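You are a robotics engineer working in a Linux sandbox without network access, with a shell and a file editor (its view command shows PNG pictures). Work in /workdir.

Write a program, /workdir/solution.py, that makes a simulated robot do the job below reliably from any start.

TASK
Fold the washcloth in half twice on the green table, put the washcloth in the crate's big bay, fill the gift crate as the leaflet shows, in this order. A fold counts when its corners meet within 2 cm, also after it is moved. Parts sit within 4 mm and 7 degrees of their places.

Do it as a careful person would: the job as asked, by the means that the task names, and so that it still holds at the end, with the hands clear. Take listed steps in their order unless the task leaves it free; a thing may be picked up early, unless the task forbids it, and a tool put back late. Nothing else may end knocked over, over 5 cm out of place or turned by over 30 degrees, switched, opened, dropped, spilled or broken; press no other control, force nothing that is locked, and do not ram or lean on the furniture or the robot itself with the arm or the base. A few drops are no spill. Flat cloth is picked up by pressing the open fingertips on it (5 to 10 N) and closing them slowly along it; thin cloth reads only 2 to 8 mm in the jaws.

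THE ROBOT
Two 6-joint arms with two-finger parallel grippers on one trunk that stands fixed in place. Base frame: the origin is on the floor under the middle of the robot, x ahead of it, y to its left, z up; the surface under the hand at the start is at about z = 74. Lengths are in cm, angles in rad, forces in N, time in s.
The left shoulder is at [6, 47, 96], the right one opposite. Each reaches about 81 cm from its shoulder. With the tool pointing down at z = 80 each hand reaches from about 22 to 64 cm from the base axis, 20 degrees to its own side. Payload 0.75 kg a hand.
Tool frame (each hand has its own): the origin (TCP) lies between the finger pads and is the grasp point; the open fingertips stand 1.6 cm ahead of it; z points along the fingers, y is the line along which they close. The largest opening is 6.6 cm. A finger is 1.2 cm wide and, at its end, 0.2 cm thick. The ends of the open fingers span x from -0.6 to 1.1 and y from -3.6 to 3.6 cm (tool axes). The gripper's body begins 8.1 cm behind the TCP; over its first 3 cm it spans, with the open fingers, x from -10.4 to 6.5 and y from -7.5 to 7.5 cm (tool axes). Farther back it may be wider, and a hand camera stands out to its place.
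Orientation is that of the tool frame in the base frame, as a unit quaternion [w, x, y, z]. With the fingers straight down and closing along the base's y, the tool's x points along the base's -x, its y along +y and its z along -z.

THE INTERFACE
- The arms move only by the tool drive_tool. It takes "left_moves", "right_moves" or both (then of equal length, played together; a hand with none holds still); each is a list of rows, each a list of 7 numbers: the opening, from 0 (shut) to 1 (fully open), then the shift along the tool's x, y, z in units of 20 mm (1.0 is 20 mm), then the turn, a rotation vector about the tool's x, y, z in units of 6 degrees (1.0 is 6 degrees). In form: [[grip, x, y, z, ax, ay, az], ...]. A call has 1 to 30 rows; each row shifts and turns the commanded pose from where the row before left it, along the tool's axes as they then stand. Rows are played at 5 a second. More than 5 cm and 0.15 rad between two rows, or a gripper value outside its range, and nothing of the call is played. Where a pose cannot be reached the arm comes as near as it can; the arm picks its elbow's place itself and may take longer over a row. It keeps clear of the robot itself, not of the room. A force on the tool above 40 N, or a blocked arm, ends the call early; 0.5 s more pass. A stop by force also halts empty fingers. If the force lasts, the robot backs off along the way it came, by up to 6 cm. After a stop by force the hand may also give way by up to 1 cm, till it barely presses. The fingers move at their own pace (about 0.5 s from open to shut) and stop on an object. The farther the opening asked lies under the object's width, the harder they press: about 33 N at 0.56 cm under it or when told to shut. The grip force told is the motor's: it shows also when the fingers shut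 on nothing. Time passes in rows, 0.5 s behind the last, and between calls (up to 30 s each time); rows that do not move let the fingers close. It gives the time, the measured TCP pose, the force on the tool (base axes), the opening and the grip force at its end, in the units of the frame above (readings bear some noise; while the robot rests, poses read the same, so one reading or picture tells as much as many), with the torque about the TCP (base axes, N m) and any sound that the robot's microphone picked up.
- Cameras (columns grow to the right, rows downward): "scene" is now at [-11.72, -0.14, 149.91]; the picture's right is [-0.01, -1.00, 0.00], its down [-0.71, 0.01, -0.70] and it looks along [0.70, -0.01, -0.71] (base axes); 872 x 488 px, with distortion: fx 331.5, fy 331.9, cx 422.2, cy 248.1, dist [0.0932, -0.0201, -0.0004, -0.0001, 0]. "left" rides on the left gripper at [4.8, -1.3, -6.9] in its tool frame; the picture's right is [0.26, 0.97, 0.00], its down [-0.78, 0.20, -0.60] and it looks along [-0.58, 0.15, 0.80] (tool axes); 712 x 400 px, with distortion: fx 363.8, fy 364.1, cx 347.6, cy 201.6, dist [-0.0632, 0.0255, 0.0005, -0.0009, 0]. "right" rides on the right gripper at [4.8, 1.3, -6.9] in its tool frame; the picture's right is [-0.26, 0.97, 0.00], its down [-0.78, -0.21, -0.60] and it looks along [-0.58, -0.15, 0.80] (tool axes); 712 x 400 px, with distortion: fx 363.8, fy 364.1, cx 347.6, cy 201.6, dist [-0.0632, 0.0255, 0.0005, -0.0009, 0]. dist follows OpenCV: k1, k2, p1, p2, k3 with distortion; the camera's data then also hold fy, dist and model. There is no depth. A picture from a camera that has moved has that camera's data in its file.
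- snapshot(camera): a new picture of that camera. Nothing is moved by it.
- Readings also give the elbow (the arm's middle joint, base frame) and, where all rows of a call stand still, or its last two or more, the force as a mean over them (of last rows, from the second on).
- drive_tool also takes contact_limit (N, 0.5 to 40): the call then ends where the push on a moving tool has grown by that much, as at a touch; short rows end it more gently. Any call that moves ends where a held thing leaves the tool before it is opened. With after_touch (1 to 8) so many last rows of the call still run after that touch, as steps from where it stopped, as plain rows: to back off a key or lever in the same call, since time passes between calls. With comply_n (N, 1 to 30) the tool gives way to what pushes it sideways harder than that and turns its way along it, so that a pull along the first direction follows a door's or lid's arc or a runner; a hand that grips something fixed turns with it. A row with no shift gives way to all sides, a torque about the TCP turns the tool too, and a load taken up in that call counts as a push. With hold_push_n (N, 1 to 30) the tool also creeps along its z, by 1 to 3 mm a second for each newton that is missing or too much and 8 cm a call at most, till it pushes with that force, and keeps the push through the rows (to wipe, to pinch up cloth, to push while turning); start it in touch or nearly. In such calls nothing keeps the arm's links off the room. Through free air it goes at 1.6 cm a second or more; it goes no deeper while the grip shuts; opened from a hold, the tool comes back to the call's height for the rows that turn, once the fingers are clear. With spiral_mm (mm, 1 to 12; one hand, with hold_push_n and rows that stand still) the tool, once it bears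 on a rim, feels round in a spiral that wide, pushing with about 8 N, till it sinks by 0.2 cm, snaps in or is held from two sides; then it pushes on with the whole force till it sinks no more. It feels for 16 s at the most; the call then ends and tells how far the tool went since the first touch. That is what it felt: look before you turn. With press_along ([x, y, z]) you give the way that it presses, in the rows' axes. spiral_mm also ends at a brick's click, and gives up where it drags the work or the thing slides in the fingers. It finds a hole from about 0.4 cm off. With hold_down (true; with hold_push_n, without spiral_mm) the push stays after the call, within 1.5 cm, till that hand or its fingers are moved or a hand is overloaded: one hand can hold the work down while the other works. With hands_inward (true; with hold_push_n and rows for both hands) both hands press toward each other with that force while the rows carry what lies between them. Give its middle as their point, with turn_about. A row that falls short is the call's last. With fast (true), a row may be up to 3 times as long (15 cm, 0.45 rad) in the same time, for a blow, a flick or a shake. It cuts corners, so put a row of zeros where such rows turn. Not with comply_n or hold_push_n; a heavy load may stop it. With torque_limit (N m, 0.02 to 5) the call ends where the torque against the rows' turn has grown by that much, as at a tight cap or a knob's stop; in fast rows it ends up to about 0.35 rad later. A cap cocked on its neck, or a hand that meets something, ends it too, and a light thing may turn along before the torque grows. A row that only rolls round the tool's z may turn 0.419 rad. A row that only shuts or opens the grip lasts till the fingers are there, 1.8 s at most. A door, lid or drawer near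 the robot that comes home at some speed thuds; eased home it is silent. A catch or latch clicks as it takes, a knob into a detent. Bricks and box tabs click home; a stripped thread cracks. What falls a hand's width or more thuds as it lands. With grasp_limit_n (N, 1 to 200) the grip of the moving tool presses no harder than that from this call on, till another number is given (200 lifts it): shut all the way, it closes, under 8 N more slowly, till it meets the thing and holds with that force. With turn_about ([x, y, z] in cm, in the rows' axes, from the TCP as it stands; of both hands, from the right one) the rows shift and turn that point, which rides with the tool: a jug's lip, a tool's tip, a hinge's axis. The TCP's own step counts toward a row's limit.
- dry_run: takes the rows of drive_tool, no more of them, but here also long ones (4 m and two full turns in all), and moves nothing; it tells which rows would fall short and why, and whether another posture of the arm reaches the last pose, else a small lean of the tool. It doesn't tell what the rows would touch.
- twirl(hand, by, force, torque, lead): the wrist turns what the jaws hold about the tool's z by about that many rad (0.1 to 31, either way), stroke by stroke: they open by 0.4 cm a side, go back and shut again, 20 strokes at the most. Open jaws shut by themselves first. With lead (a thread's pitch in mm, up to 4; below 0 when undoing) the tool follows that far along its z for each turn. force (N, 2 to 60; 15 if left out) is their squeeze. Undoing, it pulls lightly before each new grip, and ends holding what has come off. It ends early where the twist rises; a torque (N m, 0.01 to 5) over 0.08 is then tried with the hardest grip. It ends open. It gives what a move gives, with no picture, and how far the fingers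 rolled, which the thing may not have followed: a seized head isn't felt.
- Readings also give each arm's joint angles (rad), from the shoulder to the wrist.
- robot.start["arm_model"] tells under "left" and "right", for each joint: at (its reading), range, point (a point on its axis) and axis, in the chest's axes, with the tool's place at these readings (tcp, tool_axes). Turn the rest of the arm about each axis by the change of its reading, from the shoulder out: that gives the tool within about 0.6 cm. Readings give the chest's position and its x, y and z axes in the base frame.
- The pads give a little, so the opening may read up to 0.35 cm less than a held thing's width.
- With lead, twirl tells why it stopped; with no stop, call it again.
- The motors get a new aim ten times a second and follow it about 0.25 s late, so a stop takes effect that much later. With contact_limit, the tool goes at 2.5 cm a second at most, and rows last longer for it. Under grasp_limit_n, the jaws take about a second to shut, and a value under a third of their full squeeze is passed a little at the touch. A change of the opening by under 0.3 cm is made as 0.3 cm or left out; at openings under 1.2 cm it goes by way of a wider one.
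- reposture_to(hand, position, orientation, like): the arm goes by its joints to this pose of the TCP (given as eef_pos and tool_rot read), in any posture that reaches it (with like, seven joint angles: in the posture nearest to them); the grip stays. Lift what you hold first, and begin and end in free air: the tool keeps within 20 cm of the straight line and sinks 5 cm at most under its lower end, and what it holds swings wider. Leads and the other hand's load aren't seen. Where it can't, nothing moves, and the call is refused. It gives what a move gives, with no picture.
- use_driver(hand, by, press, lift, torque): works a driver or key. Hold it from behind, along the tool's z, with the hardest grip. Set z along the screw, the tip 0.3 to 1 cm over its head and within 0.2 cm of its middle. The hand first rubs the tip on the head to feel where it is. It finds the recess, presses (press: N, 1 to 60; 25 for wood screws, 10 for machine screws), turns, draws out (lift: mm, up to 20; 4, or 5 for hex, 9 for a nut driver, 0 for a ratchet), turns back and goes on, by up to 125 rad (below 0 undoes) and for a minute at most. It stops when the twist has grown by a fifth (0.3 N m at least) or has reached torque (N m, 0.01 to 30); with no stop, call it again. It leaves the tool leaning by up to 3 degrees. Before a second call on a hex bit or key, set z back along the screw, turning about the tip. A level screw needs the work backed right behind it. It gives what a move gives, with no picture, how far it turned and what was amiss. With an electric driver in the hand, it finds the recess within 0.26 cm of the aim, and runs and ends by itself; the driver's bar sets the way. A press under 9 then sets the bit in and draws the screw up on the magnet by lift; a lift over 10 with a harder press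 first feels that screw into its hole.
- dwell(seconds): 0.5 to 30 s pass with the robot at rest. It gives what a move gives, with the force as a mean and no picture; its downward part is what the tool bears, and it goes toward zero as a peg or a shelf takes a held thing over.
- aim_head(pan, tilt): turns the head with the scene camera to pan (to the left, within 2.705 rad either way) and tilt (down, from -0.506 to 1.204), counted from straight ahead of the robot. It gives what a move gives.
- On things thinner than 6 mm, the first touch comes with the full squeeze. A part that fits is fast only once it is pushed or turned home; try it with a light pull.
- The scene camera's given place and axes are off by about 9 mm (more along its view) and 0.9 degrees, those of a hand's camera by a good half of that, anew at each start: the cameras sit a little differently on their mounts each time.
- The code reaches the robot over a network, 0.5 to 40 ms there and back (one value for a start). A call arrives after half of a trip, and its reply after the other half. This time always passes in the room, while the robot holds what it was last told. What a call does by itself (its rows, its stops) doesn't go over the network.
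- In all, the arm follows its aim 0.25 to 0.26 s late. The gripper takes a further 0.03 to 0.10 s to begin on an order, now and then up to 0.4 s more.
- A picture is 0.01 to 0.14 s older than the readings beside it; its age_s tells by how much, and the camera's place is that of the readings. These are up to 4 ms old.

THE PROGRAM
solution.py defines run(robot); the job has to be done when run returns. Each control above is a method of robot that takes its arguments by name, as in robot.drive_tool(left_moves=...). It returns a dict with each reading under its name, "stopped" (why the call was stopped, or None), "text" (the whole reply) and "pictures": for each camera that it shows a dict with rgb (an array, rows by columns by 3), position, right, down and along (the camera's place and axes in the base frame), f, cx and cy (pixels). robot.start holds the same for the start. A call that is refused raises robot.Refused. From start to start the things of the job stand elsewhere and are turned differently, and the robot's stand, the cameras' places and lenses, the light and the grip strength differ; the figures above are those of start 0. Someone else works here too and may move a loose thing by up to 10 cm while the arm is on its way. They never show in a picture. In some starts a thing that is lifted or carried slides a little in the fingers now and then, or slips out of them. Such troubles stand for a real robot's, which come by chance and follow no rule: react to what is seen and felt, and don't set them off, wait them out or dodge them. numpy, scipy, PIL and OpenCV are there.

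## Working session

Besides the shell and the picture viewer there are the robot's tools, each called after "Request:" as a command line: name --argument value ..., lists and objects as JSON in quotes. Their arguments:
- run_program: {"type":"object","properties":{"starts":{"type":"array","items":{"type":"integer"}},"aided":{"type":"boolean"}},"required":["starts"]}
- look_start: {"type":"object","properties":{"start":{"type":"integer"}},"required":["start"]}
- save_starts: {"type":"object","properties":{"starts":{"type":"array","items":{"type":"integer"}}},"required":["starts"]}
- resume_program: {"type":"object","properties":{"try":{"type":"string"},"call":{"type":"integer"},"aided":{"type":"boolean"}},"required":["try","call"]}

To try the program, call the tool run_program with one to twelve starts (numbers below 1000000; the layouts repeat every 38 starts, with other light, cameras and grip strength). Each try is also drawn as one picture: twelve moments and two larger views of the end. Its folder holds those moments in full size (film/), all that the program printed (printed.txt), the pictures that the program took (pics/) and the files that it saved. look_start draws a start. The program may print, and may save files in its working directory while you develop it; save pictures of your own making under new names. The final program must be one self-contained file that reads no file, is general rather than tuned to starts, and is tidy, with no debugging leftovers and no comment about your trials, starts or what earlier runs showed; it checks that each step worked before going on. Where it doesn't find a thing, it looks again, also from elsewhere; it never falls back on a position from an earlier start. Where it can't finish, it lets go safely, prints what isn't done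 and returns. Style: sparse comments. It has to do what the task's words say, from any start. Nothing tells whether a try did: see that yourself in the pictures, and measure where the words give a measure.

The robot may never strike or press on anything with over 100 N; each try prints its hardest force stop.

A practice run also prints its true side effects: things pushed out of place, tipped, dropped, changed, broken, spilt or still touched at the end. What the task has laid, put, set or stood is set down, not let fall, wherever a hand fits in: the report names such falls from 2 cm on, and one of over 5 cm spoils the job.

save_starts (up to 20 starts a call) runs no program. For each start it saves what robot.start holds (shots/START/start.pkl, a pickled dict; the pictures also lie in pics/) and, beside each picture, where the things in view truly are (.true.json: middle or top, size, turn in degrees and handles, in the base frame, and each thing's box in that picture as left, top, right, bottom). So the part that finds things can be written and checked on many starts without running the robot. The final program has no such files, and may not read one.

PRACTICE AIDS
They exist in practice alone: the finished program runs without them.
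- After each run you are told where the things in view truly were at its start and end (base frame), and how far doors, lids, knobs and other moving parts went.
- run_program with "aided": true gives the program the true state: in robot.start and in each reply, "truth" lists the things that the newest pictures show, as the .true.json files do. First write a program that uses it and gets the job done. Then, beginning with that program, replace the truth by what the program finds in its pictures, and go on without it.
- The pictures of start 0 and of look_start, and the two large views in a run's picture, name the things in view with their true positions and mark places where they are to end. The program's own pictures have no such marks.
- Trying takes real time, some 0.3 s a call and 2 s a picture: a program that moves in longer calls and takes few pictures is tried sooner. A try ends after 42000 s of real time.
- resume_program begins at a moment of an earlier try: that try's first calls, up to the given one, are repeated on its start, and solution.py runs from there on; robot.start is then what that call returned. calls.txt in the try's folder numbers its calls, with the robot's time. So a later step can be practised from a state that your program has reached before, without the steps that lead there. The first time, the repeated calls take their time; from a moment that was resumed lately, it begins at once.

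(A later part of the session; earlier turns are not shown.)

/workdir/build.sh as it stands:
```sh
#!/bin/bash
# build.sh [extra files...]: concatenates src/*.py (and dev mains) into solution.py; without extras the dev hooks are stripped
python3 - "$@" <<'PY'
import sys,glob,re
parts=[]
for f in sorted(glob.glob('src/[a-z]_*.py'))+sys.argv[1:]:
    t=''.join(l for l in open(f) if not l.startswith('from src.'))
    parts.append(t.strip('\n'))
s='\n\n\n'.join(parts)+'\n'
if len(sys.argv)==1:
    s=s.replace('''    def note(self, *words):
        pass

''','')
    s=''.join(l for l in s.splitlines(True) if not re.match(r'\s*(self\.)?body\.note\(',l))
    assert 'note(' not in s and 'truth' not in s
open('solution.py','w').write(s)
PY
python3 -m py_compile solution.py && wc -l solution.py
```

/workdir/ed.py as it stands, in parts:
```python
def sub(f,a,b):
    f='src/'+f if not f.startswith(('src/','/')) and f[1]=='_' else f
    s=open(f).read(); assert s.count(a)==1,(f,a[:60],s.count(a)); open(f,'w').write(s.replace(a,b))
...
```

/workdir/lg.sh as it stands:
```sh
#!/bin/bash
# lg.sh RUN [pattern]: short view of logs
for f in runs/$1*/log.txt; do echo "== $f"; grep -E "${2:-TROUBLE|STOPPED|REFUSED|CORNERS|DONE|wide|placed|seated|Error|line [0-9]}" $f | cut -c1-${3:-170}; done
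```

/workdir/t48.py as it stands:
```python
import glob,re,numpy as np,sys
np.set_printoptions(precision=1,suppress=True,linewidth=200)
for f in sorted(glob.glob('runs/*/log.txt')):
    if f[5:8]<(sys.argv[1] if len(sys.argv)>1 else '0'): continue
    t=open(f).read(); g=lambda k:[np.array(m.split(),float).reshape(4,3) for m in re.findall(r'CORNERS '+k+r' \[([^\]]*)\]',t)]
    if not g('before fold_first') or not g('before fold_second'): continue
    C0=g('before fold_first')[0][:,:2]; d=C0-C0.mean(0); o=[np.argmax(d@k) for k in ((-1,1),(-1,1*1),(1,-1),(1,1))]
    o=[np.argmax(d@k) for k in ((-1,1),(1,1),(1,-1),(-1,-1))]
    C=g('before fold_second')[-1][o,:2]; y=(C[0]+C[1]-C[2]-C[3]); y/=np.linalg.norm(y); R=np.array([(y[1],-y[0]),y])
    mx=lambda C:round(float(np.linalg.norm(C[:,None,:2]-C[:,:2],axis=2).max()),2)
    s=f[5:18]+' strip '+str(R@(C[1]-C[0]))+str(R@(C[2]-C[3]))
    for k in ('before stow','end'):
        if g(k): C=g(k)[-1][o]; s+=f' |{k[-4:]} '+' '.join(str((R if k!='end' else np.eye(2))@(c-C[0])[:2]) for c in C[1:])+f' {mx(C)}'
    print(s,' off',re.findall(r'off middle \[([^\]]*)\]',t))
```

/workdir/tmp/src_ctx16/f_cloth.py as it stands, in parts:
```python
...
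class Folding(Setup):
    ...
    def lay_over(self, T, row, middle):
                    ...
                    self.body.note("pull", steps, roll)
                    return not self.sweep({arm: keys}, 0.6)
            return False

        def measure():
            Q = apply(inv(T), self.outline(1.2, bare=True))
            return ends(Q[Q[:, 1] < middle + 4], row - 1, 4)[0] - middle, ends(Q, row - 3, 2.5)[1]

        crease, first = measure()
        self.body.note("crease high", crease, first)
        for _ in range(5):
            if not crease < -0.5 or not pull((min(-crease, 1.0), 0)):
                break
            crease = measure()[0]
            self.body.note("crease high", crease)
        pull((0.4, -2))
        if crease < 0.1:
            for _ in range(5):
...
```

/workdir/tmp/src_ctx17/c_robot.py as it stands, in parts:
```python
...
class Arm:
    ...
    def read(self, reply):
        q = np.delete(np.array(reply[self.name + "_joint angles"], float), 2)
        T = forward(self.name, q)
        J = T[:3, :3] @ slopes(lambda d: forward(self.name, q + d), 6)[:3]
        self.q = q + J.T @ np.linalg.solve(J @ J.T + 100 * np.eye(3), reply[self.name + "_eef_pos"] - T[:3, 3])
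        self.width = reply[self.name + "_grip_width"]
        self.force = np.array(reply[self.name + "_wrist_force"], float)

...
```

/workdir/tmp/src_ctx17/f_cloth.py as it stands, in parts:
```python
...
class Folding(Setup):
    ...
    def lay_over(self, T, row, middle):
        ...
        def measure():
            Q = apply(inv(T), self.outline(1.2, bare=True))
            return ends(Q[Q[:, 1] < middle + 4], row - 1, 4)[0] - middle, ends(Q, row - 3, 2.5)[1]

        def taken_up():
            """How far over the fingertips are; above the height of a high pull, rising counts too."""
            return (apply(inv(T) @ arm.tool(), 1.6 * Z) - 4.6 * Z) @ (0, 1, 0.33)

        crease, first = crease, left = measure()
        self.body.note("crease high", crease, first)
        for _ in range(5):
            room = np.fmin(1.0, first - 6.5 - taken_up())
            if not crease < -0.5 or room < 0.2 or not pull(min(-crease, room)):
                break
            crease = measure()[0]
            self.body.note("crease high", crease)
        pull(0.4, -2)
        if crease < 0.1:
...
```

```bash
cd /workdir && cat src/h_jars.py; cat full.py m25.py kit.py spy.py | head -150
```

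```text
from src.g_plates import *


# The jars and bottles

CELLS = {paint: vec(x, y, 0.6) for paint, (x, y) in zip(JARS, product((6.5, 0, -6.5), (-6.84, -13.36)))}
STANDING = (0.6, 0.6, 0.03, 1e-3, 1e-3, 1e-3)
GRASPED = (0.25, 0.1, 0.3, 0.006, 0.012, 1e-3)
SLIPPED = (0.6, 0.1, 0.8, 0.006, 0.1, 1e-3)
AJAR = 6.0


def jar_grasps(paint):
    """Poses of the hand in a jar's frame, from upright to leaning; the last hold by the fingertips, to reach far."""
    top = JARS[paint].tubes[0][2]
    return [pose(Z * (top - drop), facing(0, lean)) @ pose((-0.2, 0, -depth)) for leans, drop, depth in
            ((range(0, 43, 6), 1.3 if top > 7 else 1.0, 0.5), (range(45, 64, 3), 1.0, 0.8)) for lean in leans]


def jar_way(T):
    return T, T @ pose(-2 * Z), T @ pose(-7 * Z), shifted(T, 2 * Z), shifted(T, 5.5 * Z)


class Packing(Retrieving):
    def roomiest(self, frames, grasp, width, without, spare):
        """Of a jar's frames, each with a cost, the one that leaves the hand most room; and that room."""
        arm, best = self.right, (-9.0, -9.0, None)
        for cost, frame in sorted(frames, key=lambda entry: entry[0]):
            poses = jar_way(frame @ grasp)
            if 1.5 - cost > best[0] and all(arm.reaches(T, spare) for T in poses):
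                room = min(1.5, *(self.room(arm, arm.joints(T), width, without, False) for T in poses))
                if room - cost > best[0]:
                    best = room - cost, room, frame
        return best[1:]

    def at_spot(self, spot, grasp, without, spare):
        frames = [(0.004 * abs(turn), pose(spot, rz(bearing(self.right, spot) + turn))) for turn in range(-90, 91, 15)]
        return self.roomiest(frames, grasp, OPEN, without, spare)

    def at_cell(self, paint, grasp):
        """The fingers have room toward a cell's corners."""
        frames = [(0.002 * abs(turn), self.world.place("crate") @ pose(CELLS[paint], rz(turn)))
                  for turn in (45, -45, 135, -135)]
        return self.roomiest(frames, grasp, AJAR, (paint,), 0.1)

    def takes(self, paint, spot, without=()):
        for grasp in jar_grasps(paint):
            room, frame = self.at_spot(spot, grasp, (paint, *without), 0.03 if grasp[2, 2] < -0.72 else -0.05)
            if room > 0.6:
                yield grasp, frame

    def into_cell(self, paint, spot):
        for grasp, frame in self.takes(paint, spot):
            room, goal = self.at_cell(paint, grasp)
            if room > 0.05:
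                return paint, grasp, frame, goal
        return None

    def aside(self, paint, keep_clear=np.zeros((0, 3))):
        """A move to the nearest free spot from which the jar can go into its cell."""
        world, here = self.world, self.world.jars[paint]
        grasp, frame = next(self.takes(paint, here), (None, None))
        if grasp is None:
            return None
        spots = table_spots(world.front + 6, 68, world.right_end + 6, 5, 3)
        spots = spots[np.linalg.norm((spots - shoulder("right"))[:, :2], axis=1) < 62]
        for spot in spots[np.argsort(np.linalg.norm(spots - here, axis=1))]:
            if JARS[paint].distance(keep_clear - spot).min(initial=9) > 3 and world.clearance(
                    spot + Z * [[2], [6]], 2.6, (paint,), False) > 2.5:
                room, goal = self.at_spot(spot, grasp, (paint,), 0.1)
                if room > 1 and self.into_cell(paint, spot):
                    return paint, grasp, frame, goal
        return None

    def clearing(self, paint, others, keep_clear=np.zeros((0, 3))):
        """A move of one of the jars that keep the hand from this one."""
        arm, jars = self.right, self.world.jars
        others = [other for other in others if other != paint]
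        grasp, frame = next(self.takes(paint, jars[paint], others), (None, None))
        if grasp is None or not others:
            return None
        hand = np.vstack([arm.hull(arm.joints(T), OPEN)[0] for T in jar_way(frame @ grasp)])
        other = min(others, key=lambda other: JARS[other].distance(hand - jars[other]).min())
        keep_clear = np.vstack([keep_clear, hand])
        return self.aside(other, keep_clear) or self.clearing(other, others, keep_clear)

    def next_move(self, paint):
        move = self.into_cell(paint, self.world.jars[paint]) or self.aside(paint) or self.clearing(paint, self.world.jars)
        if move is None:
            raise Trouble(f"the {paint} jar is out of reach")
        return move

    def holds_jar(self, paint):
        return abs(self.right.width - 2 * JARS[paint].tubes[0][0] + 0.15) < 0.45

    def let_jar_go(self, opening):
        arm = self.right
        away = arm.line(arm.target() @ pose(-3.5 * Z), arm.target() @ pose(-7 * Z), step=1.8)
        self.body.play({arm: [arm.aim] * 3 + away}, {arm: [opening] * 6 + [OPEN]})

    def stands_at(self, frame, within):
        """Tells whether the hand's camera shows the jar where the hand is going for it."""
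        world = self.world
        return world.observe(world.look(self.right), "held") and np.linalg.norm((world.place("held") - frame)[:2, 3]) < within

    def grab_jar(self, paint, grasp, opening):
        """Closes the hand on the jar that stands before it. Tells whether it holds."""
        body, world, arm = self.body, self.world, self.right
        frame, arm.opening = world.place("held"), opening
        near = frame @ grasp @ pose(-3.3 * Z)
        body.go(arm, near, step=1.5)
        body.settle({arm: near}, 0.2, 2)
        if self.stands_at(frame, 0.6):
            T = world.place("held") @ grasp
            stopped = body.go(arm, T, step=0.8)
            body.note("at jar", stopped, untwist(inv(T) @ arm.tool()), arm.force)
            if not stopped and np.linalg.norm((T - arm.tool())[:3, 3]) < 0.9:
                body.settle({arm: T}, 0.3, 1)
                body.grip(arm, 0, 2)
            body.note("jar grip", untwist(inv(T) @ arm.tool()), arm.width)
        if not self.holds_jar(paint):
            self.let_jar_go(opening)
            return False
        world.hold(arm, JARS[paint], clamped(inv(arm.tool()) @ world.place("held")), GRASPED)
        return True

    def stand_jar(self, paint, goal, opening):
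        """Lowers the held jar to its goal and lets go. Tells whether it got there."""
        body, world, arm = self.body, self.world, self.right
        T = goal @ inv(world.in_hand())
        body.play({arm: arm.line(shifted(T, 0.5 * Z), step=0.5)}, contact_limit=18)
        body.note("low", untwist(inv(T) @ arm.tool()), arm.force)
        if arm.tool()[2, 3] > T[2, 3] + 2:
            return False
        body.settle({arm: shifted(T, 0.5 * Z)}, 0.12, 3)
        body.play({arm: arm.line(shifted(T, -0.15 * Z), step=0.25)}, contact_limit=18)
        body.note("down", untwist(inv(T) @ arm.tool()), arm.force, self.truth())
        world.hold(None, JARS[paint], goal, STANDING)
        self.let_jar_go(opening)
        return True

    def carry_jar(self, paint, goal, height):
        """Takes the held jar to a height over its goal and sees how it sits in the fingers."""
        world, arm = self.world, self.right
        if self.holds_jar(paint):
            self.travel({arm: shifted(goal @ inv(world.in_hand()), height * Z)})
        if not self.holds_jar(paint):
            raise Slip(f"the {paint} jar has slipped")
        view = world.look(arm)
        world.observe(view, "held")
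        return view

    def seat_jar(self, paint, seat):
        """Takes the held jar to its cell and stands it there. Tells whether it went in."""
        body, world, arm = self.body, self.world, self.right
        for _ in range(4):
            goal = world.place("crate") @ seat
            if not world.observe(self.carry_jar(paint, goal, 6.5), "crate", 0.45):
                world.track(world.look(), "crate")
            if np.linalg.norm((world.place("crate") @ seat - goal)[:3, 3]) > 1.5:
                continue
            above = world.place("crate") @ shifted(seat, 5.3 * Z) @ inv(world.in_hand())
            body.go(arm, above, step=0.6)
            body.settle({arm: above}, 0.15, 2)
            body.note("hover", self.truth())
            if self.holds_jar(paint) and self.stand_jar(paint, world.place("crate") @ seat, AJAR):
                return True
            if self.holds_jar(paint):
                body.go(arm, shifted(arm.target(), (above[2, 3] + 1 - arm.target()[2, 3]) * Z), step=0.8)
        return False

    def put_back(self, paint, frame):
        """Stands the jar where it came from; a bottle that has slipped may hang by its cap."""
        body, world, arm = self.body, self.world, self.right
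        if arm.width > 1:
            if not self.holds_jar(paint):
                world.hold(arm, JARS[paint], inv(arm.tool()) @ shifted(world.place("held"), -3.5 * Z), SLIPPED)
                world.observe(world.look(arm), "held")
                body.note("caught", self.truth())
            if np.linalg.norm((world.place("held") - frame)[:2, 3]) > 2:
                body.go(arm, shifted(arm.target(), 4 * Z), step=1.0)
                self.travel({arm: shifted(frame @ inv(world.in_hand()), 3 * Z)})
            if self.stand_jar(paint, frame, OPEN):
                return
            if arm.width > 1:
                raise Trouble(f"the {paint} jar cannot be set down")
        world.drop()
        body.grip(arm, OPEN)
        body.go(arm, shifted(arm.target(), 4 * Z), step=1.0)

    def centre_jar(self, paint, grasp, seat):
        """Looks at the jar in its cell and sets it again while it is off the middle."""
        world, arm = self.world, self.right
        for again in (True, True, False):
            view = world.look(arm)
            world.observe(view, "crate", 0.45)
            if not world.observe(view, "held") and not world.observe(world.look(), "held"):
                return
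            place = (inv(world.place("crate")) @ world.place("held"))[:3, 3]
            miss = np.linalg.norm((place - CELLS[paint])[:2])
            self.body.note("placed", place - CELLS[paint], self.truth())
            if miss < (0.27 if again else 0.4):
                world.packed[paint] = place
                return
            if again and self.grab_jar(paint, grasp, AJAR):
                self.stand_jar(paint, world.place("crate") @ seat, AJAR)

    def move_jar(self, paint, grasp, frame, goal):
        body, world, arm = self.body, self.world, self.right
        seat, arm.opening = inv(world.place("crate")) @ goal, OPEN
        self.travel({arm: frame @ grasp @ pose(-7 * Z)})
        del world.jars[paint]
        world.hold(None, JARS[paint], frame, STANDING)
        taken = self.stands_at(frame, 1.5) and self.grab_jar(paint, grasp, OPEN)
        spot = vec(*world.place("held")[:2, 3], TABLE)
        try:
            if taken:
                body.go(arm, shifted(arm.target(), 1.5 * Z), shifted(arm.target(), 5 * Z), step=1.0)
                body.note("lifted", arm.width, self.truth())
                if seat[2, 3] < 0.3:
                    self.carry_jar(paint, goal, 3)
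                    if self.stand_jar(paint, goal, OPEN):
                        world.jars[paint] = goal[:3, 3]
                        return
                elif self.seat_jar(paint, seat):
                    return self.centre_jar(paint, grasp, seat)
        except Slip:
            pass
        if taken:
            self.put_back(paint, pose(spot, frame[:3, :3]))
        world.jars[paint] = spot

    def in_cell(self, paint):
        """Looks for a jar in its cell, and centres it if it is there."""
        world, arm = self.world, self.right
        view, grasp = world.look(), jar_grasps(paint)[2]
        goal = self.at_cell(paint, grasp)[1]
        if goal is not None and view.shows(world.camera(view), apply(goal, [Z * JARS[paint].tubes[0][2]]), paint)[0] > 0.5:
            self.travel({arm: goal @ grasp @ pose(-7 * Z)})
            world.hold(None, JARS[paint], goal, STANDING)
            self.centre_jar(paint, grasp, inv(world.place("crate")) @ goal)
            world.drop()
        return paint in world.packed

    def pack_jar(self, paint):
        world = self.world
        for _ in range(10):
            if paint in self.survey():
                if self.in_cell(paint):
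                    world.jars.pop(paint, None)
                    return
                if not any(world.find_jar(view, paint) for view in self.other_views()):
                    raise Trouble(f"the {paint} jar was not found standing")
            self.move_jar(*self.next_move(paint))
            world.drop()
            if paint in world.packed:
                return
        raise Trouble(f"the {paint} jar could not be put in its cell")
Setup.fresh=False
def tc(job,tag):
    t=job.body.robot.truth.get('washcloth',[{}])[0]; C=np.array(t.get('own_corners',np.zeros((4,3))))
    D=C[:,None]-C; note('CORNERS',tag,C.ravel(),'xy',np.linalg.norm(D[...,:2],axis=2)[np.triu_indices(4,1)],'3d',np.linalg.norm(D,axis=2).max())
def traced(job):
    for name in ('fold_first','fold_second','stow'):
        def wrap(f,name=name):
            def g(*a,**k):
                tc(job,'before '+name); checkpoint(job,'pre_'+name); f(*a,**k)
            return g
        setattr(job,name,wrap(getattr(job,name)))
def do_steps(job,first=0,skip=(),last=99):
    traced(job)
    for k,(name,step,*a) in enumerate(job.steps()):
        if k<first or k in skip or k>last: continue
        try: step(*a)
        except (Trouble,job.body.robot.Refused) as e:
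            note('TROUBLE',name,e); print('TROUBLE',name,e); checkpoint(job,f'trouble{k}'); job.let_go()
            if k in (0,2,3,4): return
        if k==1: tc(job,'end')
        note('DONE',name,job.body.robot.last['time']); checkpoint(job,f's{k}')
def verdict(job):
    job.world.look(); job.gaze(-.5); job.world.look(); tr=job.body.robot.truth
    b=tr["crate's big bay"][0]; R=rz(b['yaw']+90); c=np.array(b['top'])-R@(0,6.7,.6)
    for n in (*KIND.values(),*NAMES):
        for t in tr.get(n,[]): note('FINAL',n,(t['centre']-c)@R,t['yaw'],t.get('tilt'))
    tc(job,'final')
@guarded
def run(robot):
    job=Job(robot); do_steps(job); verdict(job)
KIND={'long':'long divider','short':'short divider','card':'gift card'}
def truth_of(job):
    """held thing relative to the crate: truth minus estimate"""
    tr=job.body.robot.truth; w=job.world
    if not tr or w.grip is None: return ''
    if job.fresh: w.look()
    S=w.shapes['held']; P=inv(w.place('crate'))@w.place('held'); e=apply(P,S.middle)
    b=tr["crate's big bay"][0]; R=rz(b['yaw']+90); c=np.array(b['top'])-R@(0,6.7,.6)
    t=min((t for n in (*KIND.values(),*NAMES) for t in tr.get(n,[])),key=lambda t:np.linalg.norm(t['centre']-c-e))
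    return 'true',(t['centre']-c)@R,'est',e,'yaw',t['yaw'],round(float(np.degrees(np.arctan2(P[1,0],P[0,0]))),1),'tilt',t.get('tilt'),round(float(np.degrees(np.arccos(min(1,P[2,2])))),1),'crate',c[:2]
NAMES=('bath oil bottle','bath foam bottle','bath salt jar','body scrub jar','body butter jar','clay mask jar')
Setup.truth=truth_of; Setup.fresh=True
import pickle, time, traceback, os
np.set_printoptions(precision=2, suppress=True, linewidth=220)
LOG = open('log.txt', 'w'); TIMES = open('times.txt', 'w')
def fmt(w):
    if isinstance(w, (float, np.floating)): return f'{w:.2f}'
    if isinstance(w, np.ndarray): return np.array2string(w, precision=2).replace('\n', '')
    if isinstance(w, (list, tuple)): return '(' + ' '.join(map(fmt, w)) + ')'
    return str(w)
class Spy:
    def __init__(s, robot): s.r, s.start, s.Refused, s.n, s.last, s.truth = robot, robot.start, robot.Refused, 0, robot.start, {}; s.keep(robot.start)
    def keep(s, r):
        t = r.get('truth')
        if t:
            new = {}
            for x in (t['things'] if isinstance(t, dict) else t): new.setdefault(x['name'], []).append(x)
            s.truth.update(new)
    def __getattr__(s, name):
        def f(**k):
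            s.n += 1; t0 = time.time()
            try: r = getattr(s.r, name)(**k)
            except s.Refused as e:
                note('REFUSED', name, e); raise
            s.keep(r); TIMES.write(f"{s.n} {name} {r.get('time', 0):.1f} {time.time() - t0:.1f} {time.time() % 1e4:.0f}\n"); TIMES.flush()
            if 'time' in r: s.last = r
            if r.get('stopped'): note('STOPPED', name, r['stopped'])
            return r
        return f
SPY = [None]
def note(*w):
    LOG.write(f'{SPY[0].n:03d} ' + ' '.join(map(fmt, w)) + '\n'); LOG.flush()
Body.note = lambda self, *w: note(*w)
def checkpoint(job, tag):
    r = job.body.robot; job.body.robot = None
    pickle.dump(job.__dict__, open(f'cp_{tag}.pkl', 'wb')) if False else pickle.dump(dump(job), open(f'cp_{tag}.pkl', 'wb'))
    job.body.robot = r; note('CHECKPOINT', tag, 'call', r.n)
def dump(job):
    import copy
    plain = lambda o: {k: v for k, v in o.__dict__.items() if is_plain(v)}
    return dict(job=plain(job), world=plain(job.world), body=plain(job.body), arms=[plain(a) for a in job.arms], holder=job.world.holder and job.world.holder.name, shapes={k:(v.boxes,v.tubes,v.step) for k,v in job.world.shapes.items()})
def is_plain(v):
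    if isinstance(v, dict): return all(is_plain(k) and is_plain(x) for k, x in v.items())
    if isinstance(v, (list, tuple, set)): return all(map(is_plain, v))
    return v is None or isinstance(v, (np.ndarray, np.generic, str, int, float, bool))
def restore(job, path, call):
    d = pickle.loads(path); d['body'].pop('robot', None)
    if len(d['world']['x'])==48: d['world']['x']=np.r_[d['world']['x'],np.zeros(6)]; d['world']['cov']=np.pad(d['world']['cov'],(0,6)); d['world']['tones']=d['body'].pop('tones')
    for k,v in d.get('shapes',{}).items(): job.world.shapes[k]=Shape(*v)
    job.__dict__.update(d['job']); job.world.__dict__.update(d['world']); job.body.__dict__.update(d['body'])
    for a, x in zip(job.arms, d['arms']):
        a.__dict__.update(x); a.error = job.world.x[PARTS[a.name]]
    job.world.holder=getattr(job,d['holder']) if d.get('holder') else None
    job.body.robot.n = call
def guarded(f):
    def run(robot):
        SPY[0] = Spy(robot)
        try: f(SPY[0])
        except Exception:
            LOG.write(traceback.format_exc()); LOG.flush(); print(traceback.format_exc()[-300:])
    return run
```

```bash
cd /workdir && cat > tmp/e.py <<'EOF'
from ed import *
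sub('f_cloth.py', "        crease, first = crease, left = measure()\n", "        crease, first = measure()\n")
EOF
python3 -c "exec(open('tmp/e.py').read())" && ./build.sh spy.py kit.py full.py m25.py && cat m25.py
```

```text
2433 solution.py
def verdict(job):
    job.world.look(); job.gaze(-.5); job.world.look(); tr=job.body.robot.truth
    b=tr["crate's big bay"][0]; R=rz(b['yaw']+90); c=np.array(b['top'])-R@(0,6.7,.6)
    for n in (*KIND.values(),*NAMES):
        for t in tr.get(n,[]): note('FINAL',n,(t['centre']-c)@R,t['yaw'],t.get('tilt'))
    tc(job,'final')
@guarded
def run(robot):
    job=Job(robot); do_steps(job); verdict(job)
```

Request:
run_program --starts '[66,67,69,70,72,73,74]' --aided true

```text
start 66: the program ran to its end; ended at 537 s after 373 calls; force stops 0; side effects: none; picture: runs/102_start66/film.png
truly, at the start (base frame, cm): washcloth middle [42.9, 5.4, 74.4], its own corners [[27.8, 19.9, 74.3], [28.3, -9.5, 74.3], [57.5, -8.8, 74.4], [57.6, 20.2, 74.3]], 99% lying open; green table top [65.5, -3.0, 74.0], turned -90.0 degrees; crate's big bay top [38.3, -23.3, 74.6], turned -90.0 degrees; long divider middle [49.3, 39.6, 76.5], turned -110.0 degrees; short divider middle [46.1, 44.1, 76.5], turned -110.0 degrees; short divider middle [41.9, 45.6, 76.5], turned -110.0 degrees; gift card middle [40.6, 35.0, 77.2], turned -110.0 degrees; bath oil bottle middle [69.5, -40.0, 78.9], turned -178.0 degrees; bath foam bottle middle [61.9, -33.8, 78.9], turned 31.0 degrees; bath salt jar middle [70.2, -23.8, 77.7], turned 34.0 degrees; body scrub jar middle [54.1, -43.0, 77.7], turned 10.0 degrees; body butter jar middle [57.2, -14.3, 77.2], turned 14.0 degrees; clay mask jar middle [53.5, -31.6, 77.2], turned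 -19.0 degrees; gift crate middle [38.0, -30.0, 76.6], turned -90.0 degrees; divider rack middle [45.1, 41.1, 74.7], turned -110.0 degrees
truly, at the end (base frame, cm): washcloth middle [40.6, -20.6, 76.0], its own corners [[46.8, -13.8, 75.9], [47.2, -14.7, 78.1], [47.1, -13.8, 78.4], [47.1, -13.8, 77.4]], 25% lying open; green table top [65.5, -3.0, 74.0], turned -90.0 degrees; crate's big bay top [38.5, -23.2, 74.6], turned -91.0 degrees; long divider middle [38.3, -40.0, 76.7], turned 180.0 degrees; short divider middle [41.5, -40.0, 76.7], turned -91.0 degrees; short divider middle [35.1, -40.0, 76.7], turned -90.0 degrees; gift card middle [28.2, -23.9, 78.0], turned -90.0 degrees; bath oil bottle middle [44.9, -36.5, 79.5], turned 130.0 degrees; bath foam bottle middle [44.8, -43.4, 79.5], turned -28.0 degrees; bath salt jar middle [38.4, -36.6, 78.3], turned -32.0 degrees; body scrub jar middle [38.3, -43.2, 78.3], turned -39.0 degrees; body butter jar middle [31.9, -36.8, 77.8], turned -63.0 degrees; clay mask jar middle [31.9, -43.2, 77.8], turned 8.0 degrees; divider rack middle [44.9, 41.1, 74.7], turned -110.0 degrees; gift crate middle [38.2, -29.9, 76.6], turned -91.0 degrees

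start 67: the program ran to its end; ended at 549 s after 397 calls; force stops 0; side effects: none; picture: runs/102_start67/film.png
truly, at the start (base frame, cm): washcloth middle [50.2, 6.2, 74.4], its own corners [[35.3, 21.0, 74.3], [35.3, -8.4, 74.3], [64.5, -8.3, 74.4], [65.1, 20.7, 74.3]], 99% lying open; green table top [65.5, -3.0, 74.0], turned -90.0 degrees; crate's big bay top [38.3, -23.3, 74.6], turned -90.0 degrees; long divider middle [42.2, 33.0, 76.5], turned -122.0 degrees; short divider middle [40.1, 38.1, 76.5], turned -122.0 degrees; short divider middle [36.3, 40.5, 76.5], turned -122.0 degrees; gift card middle [32.7, 30.5, 77.2], turned -122.0 degrees; bath oil bottle middle [72.3, -37.7, 78.9], turned -147.0 degrees; bath foam bottle middle [71.1, -29.5, 78.9], turned -14.0 degrees; bath salt jar middle [65.2, -18.4, 77.7], turned 125.0 degrees; body scrub jar middle [64.7, -46.7, 77.7], turned -64.0 degrees; body butter jar middle [56.4, -16.6, 77.2], turned -49.0 degrees; clay mask jar middle [56.2, -28.7, 77.2], turned -105.0 degrees; divider rack middle [38.4, 35.4, 74.7], turned -122.0 degrees; lane divider middle [61.0, -80.5, 76.9], turned -90.0 degrees; lane divider middle [61.0, -85.5, 76.9], turned -90.0 degrees
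truly, at the end (base frame, cm): washcloth middle [39.7, -20.7, 76.0], its own corners [[46.3, -13.8, 75.5], [47.0, -15.1, 76.9], [47.5, -14.0, 76.6], [47.2, -14.0, 76.0]], 25% lying open; green table top [65.5, -3.0, 74.0], turned -90.0 degrees; crate's big bay top [38.3, -23.3, 74.6], turned -90.0 degrees; long divider middle [38.3, -40.0, 76.7], turned 180.0 degrees; short divider middle [41.5, -40.0, 76.7], turned -90.0 degrees; short divider middle [35.1, -40.0, 76.7], turned -90.0 degrees; gift card middle [28.0, -24.0, 78.0], turned -90.0 degrees; bath oil bottle middle [44.8, -36.8, 79.5], turned -110.0 degrees; bath foam bottle middle [44.8, -43.6, 79.5], turned 16.0 degrees; bath salt jar middle [38.5, -36.7, 78.3], turned 55.0 degrees; body scrub jar middle [38.2, -43.2, 78.3], turned -34.0 degrees; body butter jar middle [31.8, -36.7, 77.8], turned -35.0 degrees; clay mask jar middle [31.7, -43.4, 77.8], turned -80.0 degrees; divider rack middle [38.3, 35.4, 74.7], turned -122.0 degrees; gift crate middle [38.0, -30.0, 76.6], turned -90.0 degrees

start 69: the program ran to its end; ended at 506 s after 363 calls; force stops 0; side effects: none; picture: runs/102_start69/film.png
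truly, at the start (base frame, cm): washcloth middle [46.5, 5.1, 74.4], its own corners [[31.6, 19.8, 74.3], [31.6, -9.6, 74.3], [60.8, -9.4, 74.4], [61.4, 19.6, 74.3]], 99% lying open; green table top [65.5, -3.0, 74.0], turned -90.0 degrees; crate's big bay top [38.3, -23.3, 74.6], turned -90.0 degrees; long divider middle [39.0, 33.4, 76.5], turned -102.0 degrees; short divider middle [35.3, 37.5, 76.5], turned -102.0 degrees; short divider middle [30.9, 38.5, 76.5], turned -102.0 degrees; gift card middle [30.9, 27.8, 77.2], turned -102.0 degrees; bath oil bottle middle [72.3, -29.0, 78.9], turned -168.0 degrees; bath foam bottle middle [54.7, -14.9, 78.9], turned 13.0 degrees; bath salt jar middle [56.4, -49.6, 77.7], turned -79.0 degrees; body scrub jar middle [76.7, -38.7, 77.7], turned -112.0 degrees; body butter jar middle [64.1, -18.9, 77.2], turned -160.0 degrees; clay mask jar middle [53.5, -23.4, 77.2], turned 159.0 degrees; gift crate middle [38.0, -30.0, 76.6], turned -90.0 degrees; divider rack middle [34.6, 34.4, 74.7], turned -102.0 degrees
truly, at the end (base frame, cm): washcloth middle [40.4, -21.4, 75.9], its own corners [[46.7, -15.2, 74.9], [47.1, -14.9, 76.8], [47.5, -14.8, 76.2], [47.5, -13.8, 75.9]], 26% lying open; green table top [65.5, -3.0, 74.0], turned -90.0 degrees; crate's big bay top [38.3, -23.3, 74.6], turned -91.0 degrees; long divider middle [38.2, -40.1, 76.7], turned 180.0 degrees; short divider middle [41.4, -40.1, 76.7], turned -91.0 degrees; short divider middle [35.0, -40.1, 76.7], turned -91.0 degrees; gift card middle [27.9, -23.9, 78.0], turned -91.0 degrees; bath oil bottle middle [44.6, -36.7, 79.5], turned 131.0 degrees; bath foam bottle middle [44.5, -43.5, 79.5], turned 62.0 degrees; bath salt jar middle [38.1,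 -36.9, 78.3], turned -31.0 degrees; body scrub jar middle [38.2, -43.3, 78.3], turned -75.0 degrees; body butter jar middle [31.9, -36.8, 77.8], turned 129.0 degrees; clay mask jar middle [31.7, -43.2, 77.8], turned 177.0 degrees; divider rack middle [34.6, 34.5, 74.7], turned -102.0 degrees; gift crate middle [37.9, -30.0, 76.6], turned -91.0 degrees

start 70: the program ran to its end; ended at 534 s after 379 calls; force stops 0; side effects: none; picture: runs/102_start70/film.png
truly, at the start (base frame, cm): washcloth middle [48.4, 6.8, 74.4], its own corners [[33.8, 21.8, 74.3], [33.2, -7.7, 74.3], [62.5, -8.0, 74.4], [63.6, 20.9, 74.3]], 99% lying open; green table top [65.5, -3.0, 74.0], turned -90.0 degrees; crate's big bay top [38.3, -23.3, 74.6], turned -90.0 degrees; long divider middle [39.1, 32.1, 76.5], turned -118.0 degrees; short divider middle [36.7, 37.1, 76.5], turned -118.0 degrees; short divider middle [32.7, 39.2, 76.5], turned -118.0 degrees; gift card middle [29.9, 28.9, 77.2], turned -118.0 degrees; bath oil bottle middle [67.5, -38.0, 78.9], turned -176.0 degrees; bath foam bottle middle [66.2, -24.1, 78.9], turned -124.0 degrees; bath salt jar middle [56.3, -16.6, 77.7], turned 2.0 degrees; body scrub jar middle [75.4, -43.5, 77.7], turned -17.0 degrees; body butter jar middle [53.8, -27.3, 77.2], turned -74.0 degrees; clay mask jar middle [58.2, -35.6, 77.2], turned 31.0 degrees; divider rack middle [35.2, 34.2, 74.7], turned -118.0 degrees; lane divider middle [61.0, -80.5, 76.9], turned -90.0 degrees; lane divider middle [61.0, -85.5, 76.9], turned -90.0 degrees
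truly, at the end (base frame, cm): washcloth middle [40.2, -20.9, 76.0], its own corners [[46.8, -13.7, 76.0], [47.1, -15.1, 77.2], [47.1, -13.8, 77.2], [47.3, -14.1, 76.4]], 25% lying open; green table top [65.5, -3.0, 74.0], turned -90.0 degrees; crate's big bay top [38.4, -23.2, 74.6], turned -90.0 degrees; long divider middle [38.2, -40.1, 76.7], turned 180.0 degrees; short divider middle [41.4, -40.1, 76.7], turned -91.0 degrees; short divider middle [35.0, -40.1, 76.7], turned -90.0 degrees; gift card middle [28.0, -24.0, 78.0], turned -90.0 degrees; bath oil bottle middle [44.7, -36.8, 79.5], turned -140.0 degrees; bath foam bottle middle [44.9, -43.4, 79.5], turned -100.0 degrees; bath salt jar middle [38.4, -36.8, 78.3], turned 15.0 degrees; body scrub jar middle [38.4, -43.5, 78.3], turned 25.0 degrees; body butter jar middle [31.8, -36.7, 77.8], turned -52.0 degrees; clay mask jar middle [32.0, -43.3, 77.8], turned -27.0 degrees; divider rack middle [35.1, 34.3, 74.7], turned -118.0 degrees; gift crate middle [38.1, -29.9, 76.6], turned -90.0 degrees

start 72: the program ran to its end; ended at 541 s after 374 calls; force stops 0; side effects: none; picture: runs/102_start72/film.png
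truly, at the start (base frame, cm): washcloth middle [43.7, 4.9, 74.4], its own corners [[27.7, 18.4, 74.3], [30.0, -10.9, 74.3], [59.1, -8.4, 74.4], [57.4, 20.5, 74.3]], 99% lying open; green table top [65.5, -3.0, 74.0], turned -90.0 degrees; crate's big bay top [38.3, -23.3, 74.6], turned -90.0 degrees; long divider middle [49.4, 33.0, 76.5], turned -92.0 degrees; short divider middle [45.1, 36.4, 76.5], turned -92.0 degrees; short divider middle [40.6, 36.6, 76.5], turned -92.0 degrees; gift card middle [42.4, 26.1, 77.2], turned -92.0 degrees; bath oil bottle middle [73.3, -37.2, 78.9], turned -86.0 degrees; bath foam bottle middle [56.6, -49.0, 78.9], turned 97.0 degrees; bath salt jar middle [68.7, -28.6, 77.7], turned -140.0 degrees; body scrub jar middle [69.3, -51.5, 77.7], turned 133.0 degrees; body butter jar middle [55.0, -13.6, 77.2], turned -135.0 degrees; clay mask jar middle [60.0, -30.4, 77.2], turned 102.0 degrees; divider rack middle [44.9, 33.2, 74.7], turned -92.0 degrees; lane divider middle [61.0, -80.5, 76.9], turned -90.0 degrees; lane divider middle [61.0, -85.5, 76.9], turned -90.0 degrees
truly, at the end (base frame, cm): washcloth middle [40.2, -20.8, 76.0], its own corners [[46.9, -13.9, 75.4], [46.7, -14.6, 77.4], [47.1, -13.8, 77.2], [47.1, -13.8, 76.6]], 24% lying open; green table top [65.5, -3.0, 74.0], turned -90.0 degrees; crate's big bay top [38.3, -23.3, 74.6], turned -90.0 degrees; long divider middle [38.3, -40.1, 76.7], turned 180.0 degrees; short divider middle [41.5, -40.2, 76.7], turned -91.0 degrees; short divider middle [35.1, -40.2, 76.7], turned -90.0 degrees; gift card middle [28.0, -24.0, 78.0], turned -90.0 degrees; bath oil bottle middle [44.7, -36.9, 79.5], turned -155.0 degrees; bath foam bottle middle [44.8, -43.2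, 79.5], turned 55.0 degrees; bath salt jar middle [38.4, -36.9, 78.3], turned -107.0 degrees; body scrub jar middle [38.0, -43.4, 78.3], turned -175.0 degrees; body butter jar middle [31.7, -37.0, 77.8], turned 146.0 degrees; clay mask jar middle [31.8, -43.2, 77.8], turned 130.0 degrees; gift crate middle [38.0, -30.0, 76.6], turned -90.0 degrees; divider rack middle [44.8, 33.3, 74.7], turned -92.0 degrees

start 73: the program ran to its end; ended at 524 s after 356 calls; force stops 0; side effects: none; picture: runs/102_start73/film.png
truly, at the start (base frame, cm): washcloth middle [39.1, 0.0, 74.4], its own corners [[24.8, 15.2, 74.3], [23.7, -14.2, 74.3], [52.9, -15.1, 74.4], [54.6, 13.8, 74.3]], 99% lying open; green table top [65.5, -8.0, 74.0], turned -90.0 degrees; crate's big bay top [38.3, -28.3, 74.6], turned -90.0 degrees; long divider middle [44.0, 36.7, 76.5], turned -89.0 degrees; short divider middle [39.5, 39.8, 76.5], turned -89.0 degrees; short divider middle [35.0, 39.8, 76.5], turned -89.0 degrees; gift card middle [37.5, 29.4, 77.2], turned -89.0 degrees; bath oil bottle middle [66.5, -39.4, 78.9], turned 171.0 degrees; bath foam bottle middle [57.2, -18.5, 78.9], turned -148.0 degrees; bath salt jar middle [54.0, -51.8, 77.7], turned -37.0 degrees; body scrub jar middle [58.2, -41.3, 77.7], turned -171.0 degrees; body butter jar middle [57.2, -31.3, 77.2], turned 154.0 degrees; clay mask jar middle [66.5, -27.9, 77.2], turned -107.0 degrees; divider rack middle [39.6, 36.6, 74.7], turned -89.0 degrees; lane divider middle [61.0, -85.5, 76.9], turned -90.0 degrees; gift crate middle [38.0, -35.0, 76.6], turned -90.0 degrees
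truly, at the end (base frame, cm): washcloth middle [39.3, -25.7, 76.1], its own corners [[46.0, -18.8, 75.5], [46.5, -20.1, 77.2], [47.3, -19.1, 76.6], [47.1, -19.2, 76.0]], 24% lying open; green table top [65.5, -8.0, 74.0], turned -90.0 degrees; crate's big bay top [38.4, -28.3, 74.6], turned -90.0 degrees; long divider middle [38.3, -45.1, 76.7], turned 180.0 degrees; short divider middle [41.5, -45.1, 76.7], turned -91.0 degrees; short divider middle [35.1, -45.1, 76.7], turned -91.0 degrees; gift card middle [28.0, -29.0, 78.0], turned -90.0 degrees; bath oil bottle middle [44.7, -41.7, 79.5], turned 119.0 degrees; bath foam bottle middle [44.6, -48.2, 79.5], turned 138.0 degrees; bath salt jar middle [38.2, -41.8, 78.3], turned 13.0 degrees; body scrub jar middle [38.3, -48.3, 78.3], turned 138.0 degrees; body butter jar middle [31.9, -41.8, 77.8], turned -178.0 degrees; clay mask jar middle [31.8, -48.2, 77.8], turned -80.0 degrees; gift crate middle [38.1, -35.0, 76.6], turned -90.0 degrees; divider rack middle [39.5, 36.6, 74.7], turned -89.0 degrees

start 74: the program ran to its end; ended at 549 s after 378 calls; force stops 0; side effects: none; picture: runs/102_start74/film.png
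truly, at the start (base frame, cm): washcloth middle [47.7, 4.8, 74.4], its own corners [[32.6, 19.3, 74.3], [33.1, -10.1, 74.3], [62.3, -9.4, 74.4], [62.4, 19.6, 74.3]], 99% lying open; green table top [65.5, -3.0, 74.0], turned -90.0 degrees; crate's big bay top [38.3, -23.3, 74.6], turned -90.0 degrees; long divider middle [47.6, 38.2, 76.5], turned -71.0 degrees; short divider middle [42.3, 39.8, 76.5], turned -71.0 degrees; short divider middle [38.1, 38.3, 76.5], turned -71.0 degrees; gift card middle [43.6, 29.2, 77.2], turned -71.0 degrees; bath oil bottle middle [75.2, -42.9, 78.9], turned 33.0 degrees; bath foam bottle middle [67.7, -17.9, 78.9], turned 82.0 degrees; bath salt jar middle [65.8, -10.3, 77.7], turned 4.0 degrees; body scrub jar middle [59.2, -36.3, 77.7], turned -22.0 degrees; body butter jar middle [69.1, -32.4, 77.2], turned -99.0 degrees; clay mask jar middle [57.3, -17.2, 77.2], turned -152.0 degrees; divider rack middle [43.3, 36.7, 74.7], turned -71.0 degrees; lane divider middle [61.0, -80.5, 76.9], turned -90.0 degrees; lane divider middle [61.0, -85.5, 76.9], turned -90.0 degrees
truly, at the end (base frame, cm): washcloth middle [39.8, -20.7, 76.1], its own corners [[47.2, -15.4, 74.9], [46.9, -15.3, 77.2], [47.6, -14.1, 77.1], [47.7, -14.5, 76.5]], 24% lying open; green table top [65.5, -3.0, 74.0], turned -90.0 degrees; crate's big bay top [38.3, -23.3, 74.6], turned -90.0 degrees; long divider middle [38.3, -40.1, 76.7], turned -180.0 degrees; short divider middle [41.5, -40.1, 76.7], turned -90.0 degrees; short divider middle [35.1, -40.0, 76.7], turned -90.0 degrees; gift card middle [28.0, -24.0, 78.0], turned -90.0 degrees; bath oil bottle middle [44.8, -37.0, 79.5], turned 74.0 degrees; bath foam bottle middle [44.8, -43.3,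 79.5], turned 87.0 degrees; bath salt jar middle [38.5, -36.7, 78.3], turned -72.0 degrees; body scrub jar middle [38.5, -43.3, 78.3], turned -78.0 degrees; body butter jar middle [31.8, -36.8, 77.8], turned -156.0 degrees; clay mask jar middle [31.8, -43.4, 77.8], turned 133.0 degrees; divider rack middle [43.1, 36.6, 74.7], turned -71.0 degrees; gift crate middle [38.0, -30.0, 76.6], turned -90.0 degrees
```

```bash
cd /workdir; python3 t48.py 102; ls runs/102_start66 | head -30; ./lg.sh 102 "TROUBLE|STOPPED|REFUSED|Traceback" 200
```

```text
102_start66/l strip [0.6 1.1][0.3 1.3] |stow [0.6 1.1] [0.8 1.2] [ 0.6 -0.1] 1.44 |end [0.2 0. ] [0.2 0. ] [ 0.3 -0.9] 0.95  off ['-0.01  0.22']
102_start67/l strip [1.  0.8][0.5 1. ] |stow [1.1 0.9] [1.4 0.6] [ 1.  -0.2] 1.52 |end [ 0.8 -0.2] [ 1.1 -0.2] [ 0.7 -1.3] 1.48  off ['0.17 0.3 ']
102_start69/l strip [0.8 1.3][0.7 1.5] |stow [0.8 1.4] [0.7 0.6] [0.1 0.3] 1.61 |end [0.7 1.4] [0.7 0.4] [0.3 0.3] 1.57  off ['0.01 0.08']
102_start70/l strip [0.6 1. ][0.5 1.1] |stow [0.6 1.1] [0.2 1.2] [ 0.  -0.2] 1.43 |end [ 0.6 -0.3] [ 0.3 -0.1] [ 0.3 -1.4] 1.43  off ['0.07 0.37']
102_start72/l strip [0.7 1.1][0.5 1.4] |stow [0.7 1.2] [0.9 0.9] [0.1 0.1] 1.39 |end [0.2 0.1] [0.2 0.1] [-0.2 -0.7] 0.89  off ['0.01 0.23']
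102_start73/l strip [0.8 1. ][0.8 1.1] |stow [0.8 1. ] [0.7 1.1] [-0.1  0. ] 1.36 |end [ 1.1 -0.4] [ 1.2 -0.3] [ 0.5 -1.3] 1.39  off ['0.07 0.34']
102_start74/l strip [0.9 1.2][0.8 1.2] |stow [0.9 1.1] [0.7 1.5] [-0.   0.5] 1.66 |end [0.4 0.9] [0.4 1.3] [-0.3  0.1] 1.39  off ['0.06 0.31']
calls.txt
cp_pre_fold_first.pkl
cp_pre_fold_second.pkl
cp_pre_stow.pkl
cp_s0.pkl
cp_s1.pkl
cp_s10.pkl
cp_s11.pkl
cp_s12.pkl
cp_s2.pkl
cp_s3.pkl
cp_s4.pkl
cp_s5.pkl
cp_s6.pkl
cp_s7.pkl
cp_s8.pkl
cp_s9.pkl
film
film.png
log.txt
pics
printed.txt
solution.py
times.txt
== runs/102_start66/log.txt
== runs/102_start67/log.txt
== runs/102_start69/log.txt
== runs/102_start70/log.txt
146 STOPPED drive_tool stopped in row 6 (right hand): the force on the tool changed by as much as was asked; the commanded pose now lies on the row's line, as far along as the tool got
== runs/102_start72/log.txt
141 STOPPED drive_tool stopped in row 6 (right hand): the force on the tool changed by as much as was asked; the commanded pose now lies on the row's line, as far along as the tool got
247 STOPPED drive_tool stopped in row 1 (right hand): the held thing left the tool; the commanded pose is now the measured one
== runs/102_start73/log.txt
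143 STOPPED drive_tool stopped in row 6 (right hand): the force on the tool changed by as much as was asked; the commanded pose now lies on the row's line, as far along as the tool got
== runs/102_start74/log.txt
```

View /workdir/runs/102_start74/film.png

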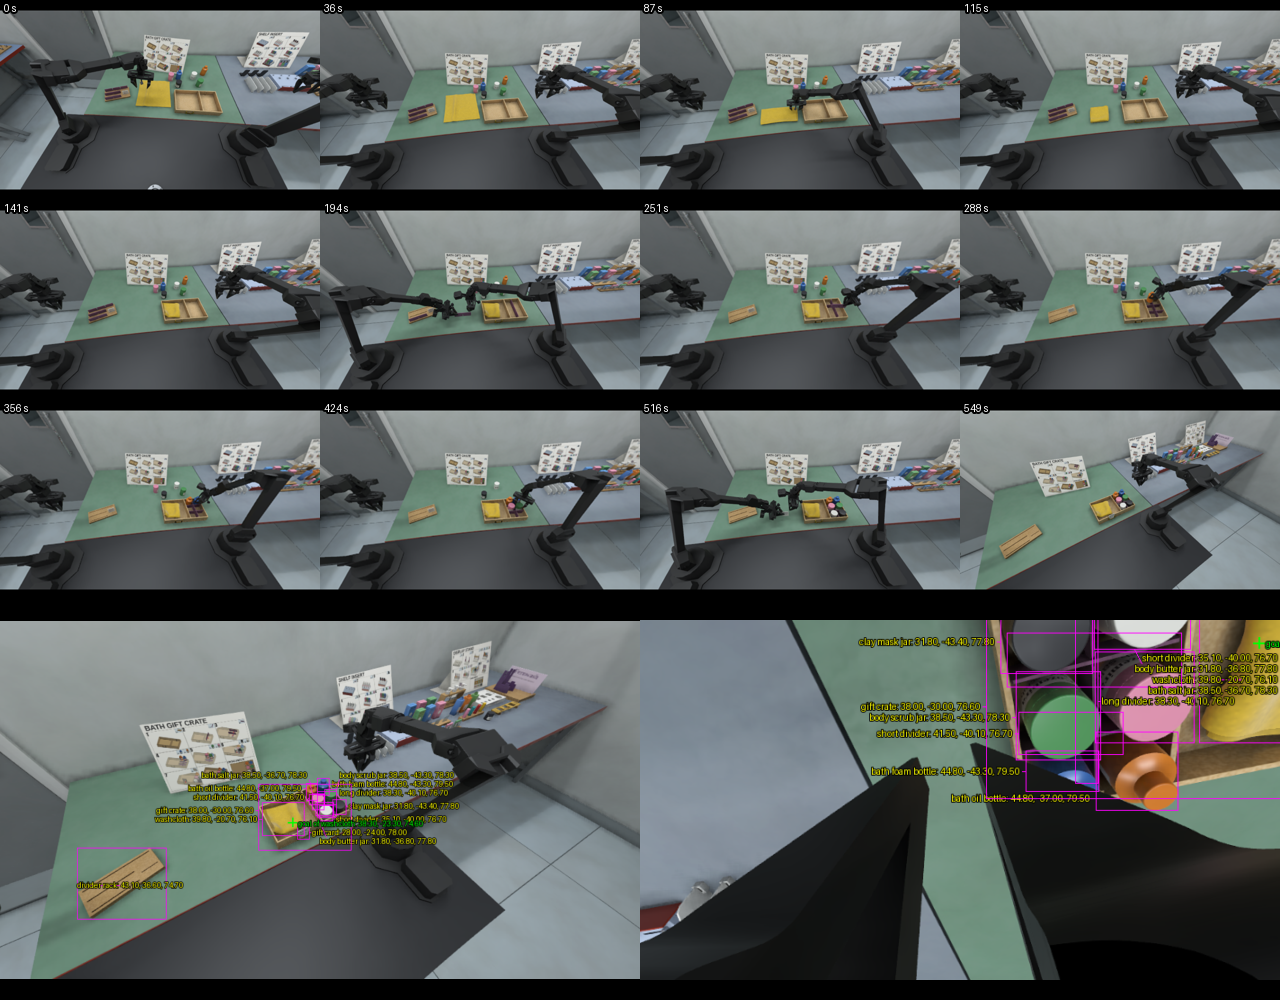

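```bash
cd /workdir && ./build.sh && python3 lint.py; grep -n "truth\|note(\|open(" solution.py; cp solution.py tmp/clean_v17a.py; python3 -c "
import numpy as np
s=np.random.default_rng(17).integers(1000,999999,12); print(s.tolist(), (s%38).tolist())"
```

```text
2282 solution.py
unused in hand_over {'body'}
never used run
long lines [(1358, 127), (1799, 126), (2087, 126)]
[741222, 845228, 108233, 161811, 458512, 558186, 761870, 368711, 36783, 215726, 456825, 386437] [32, 32, 9, 7, 4, 4, 8, 35, 37, 0, 27, 15]
```

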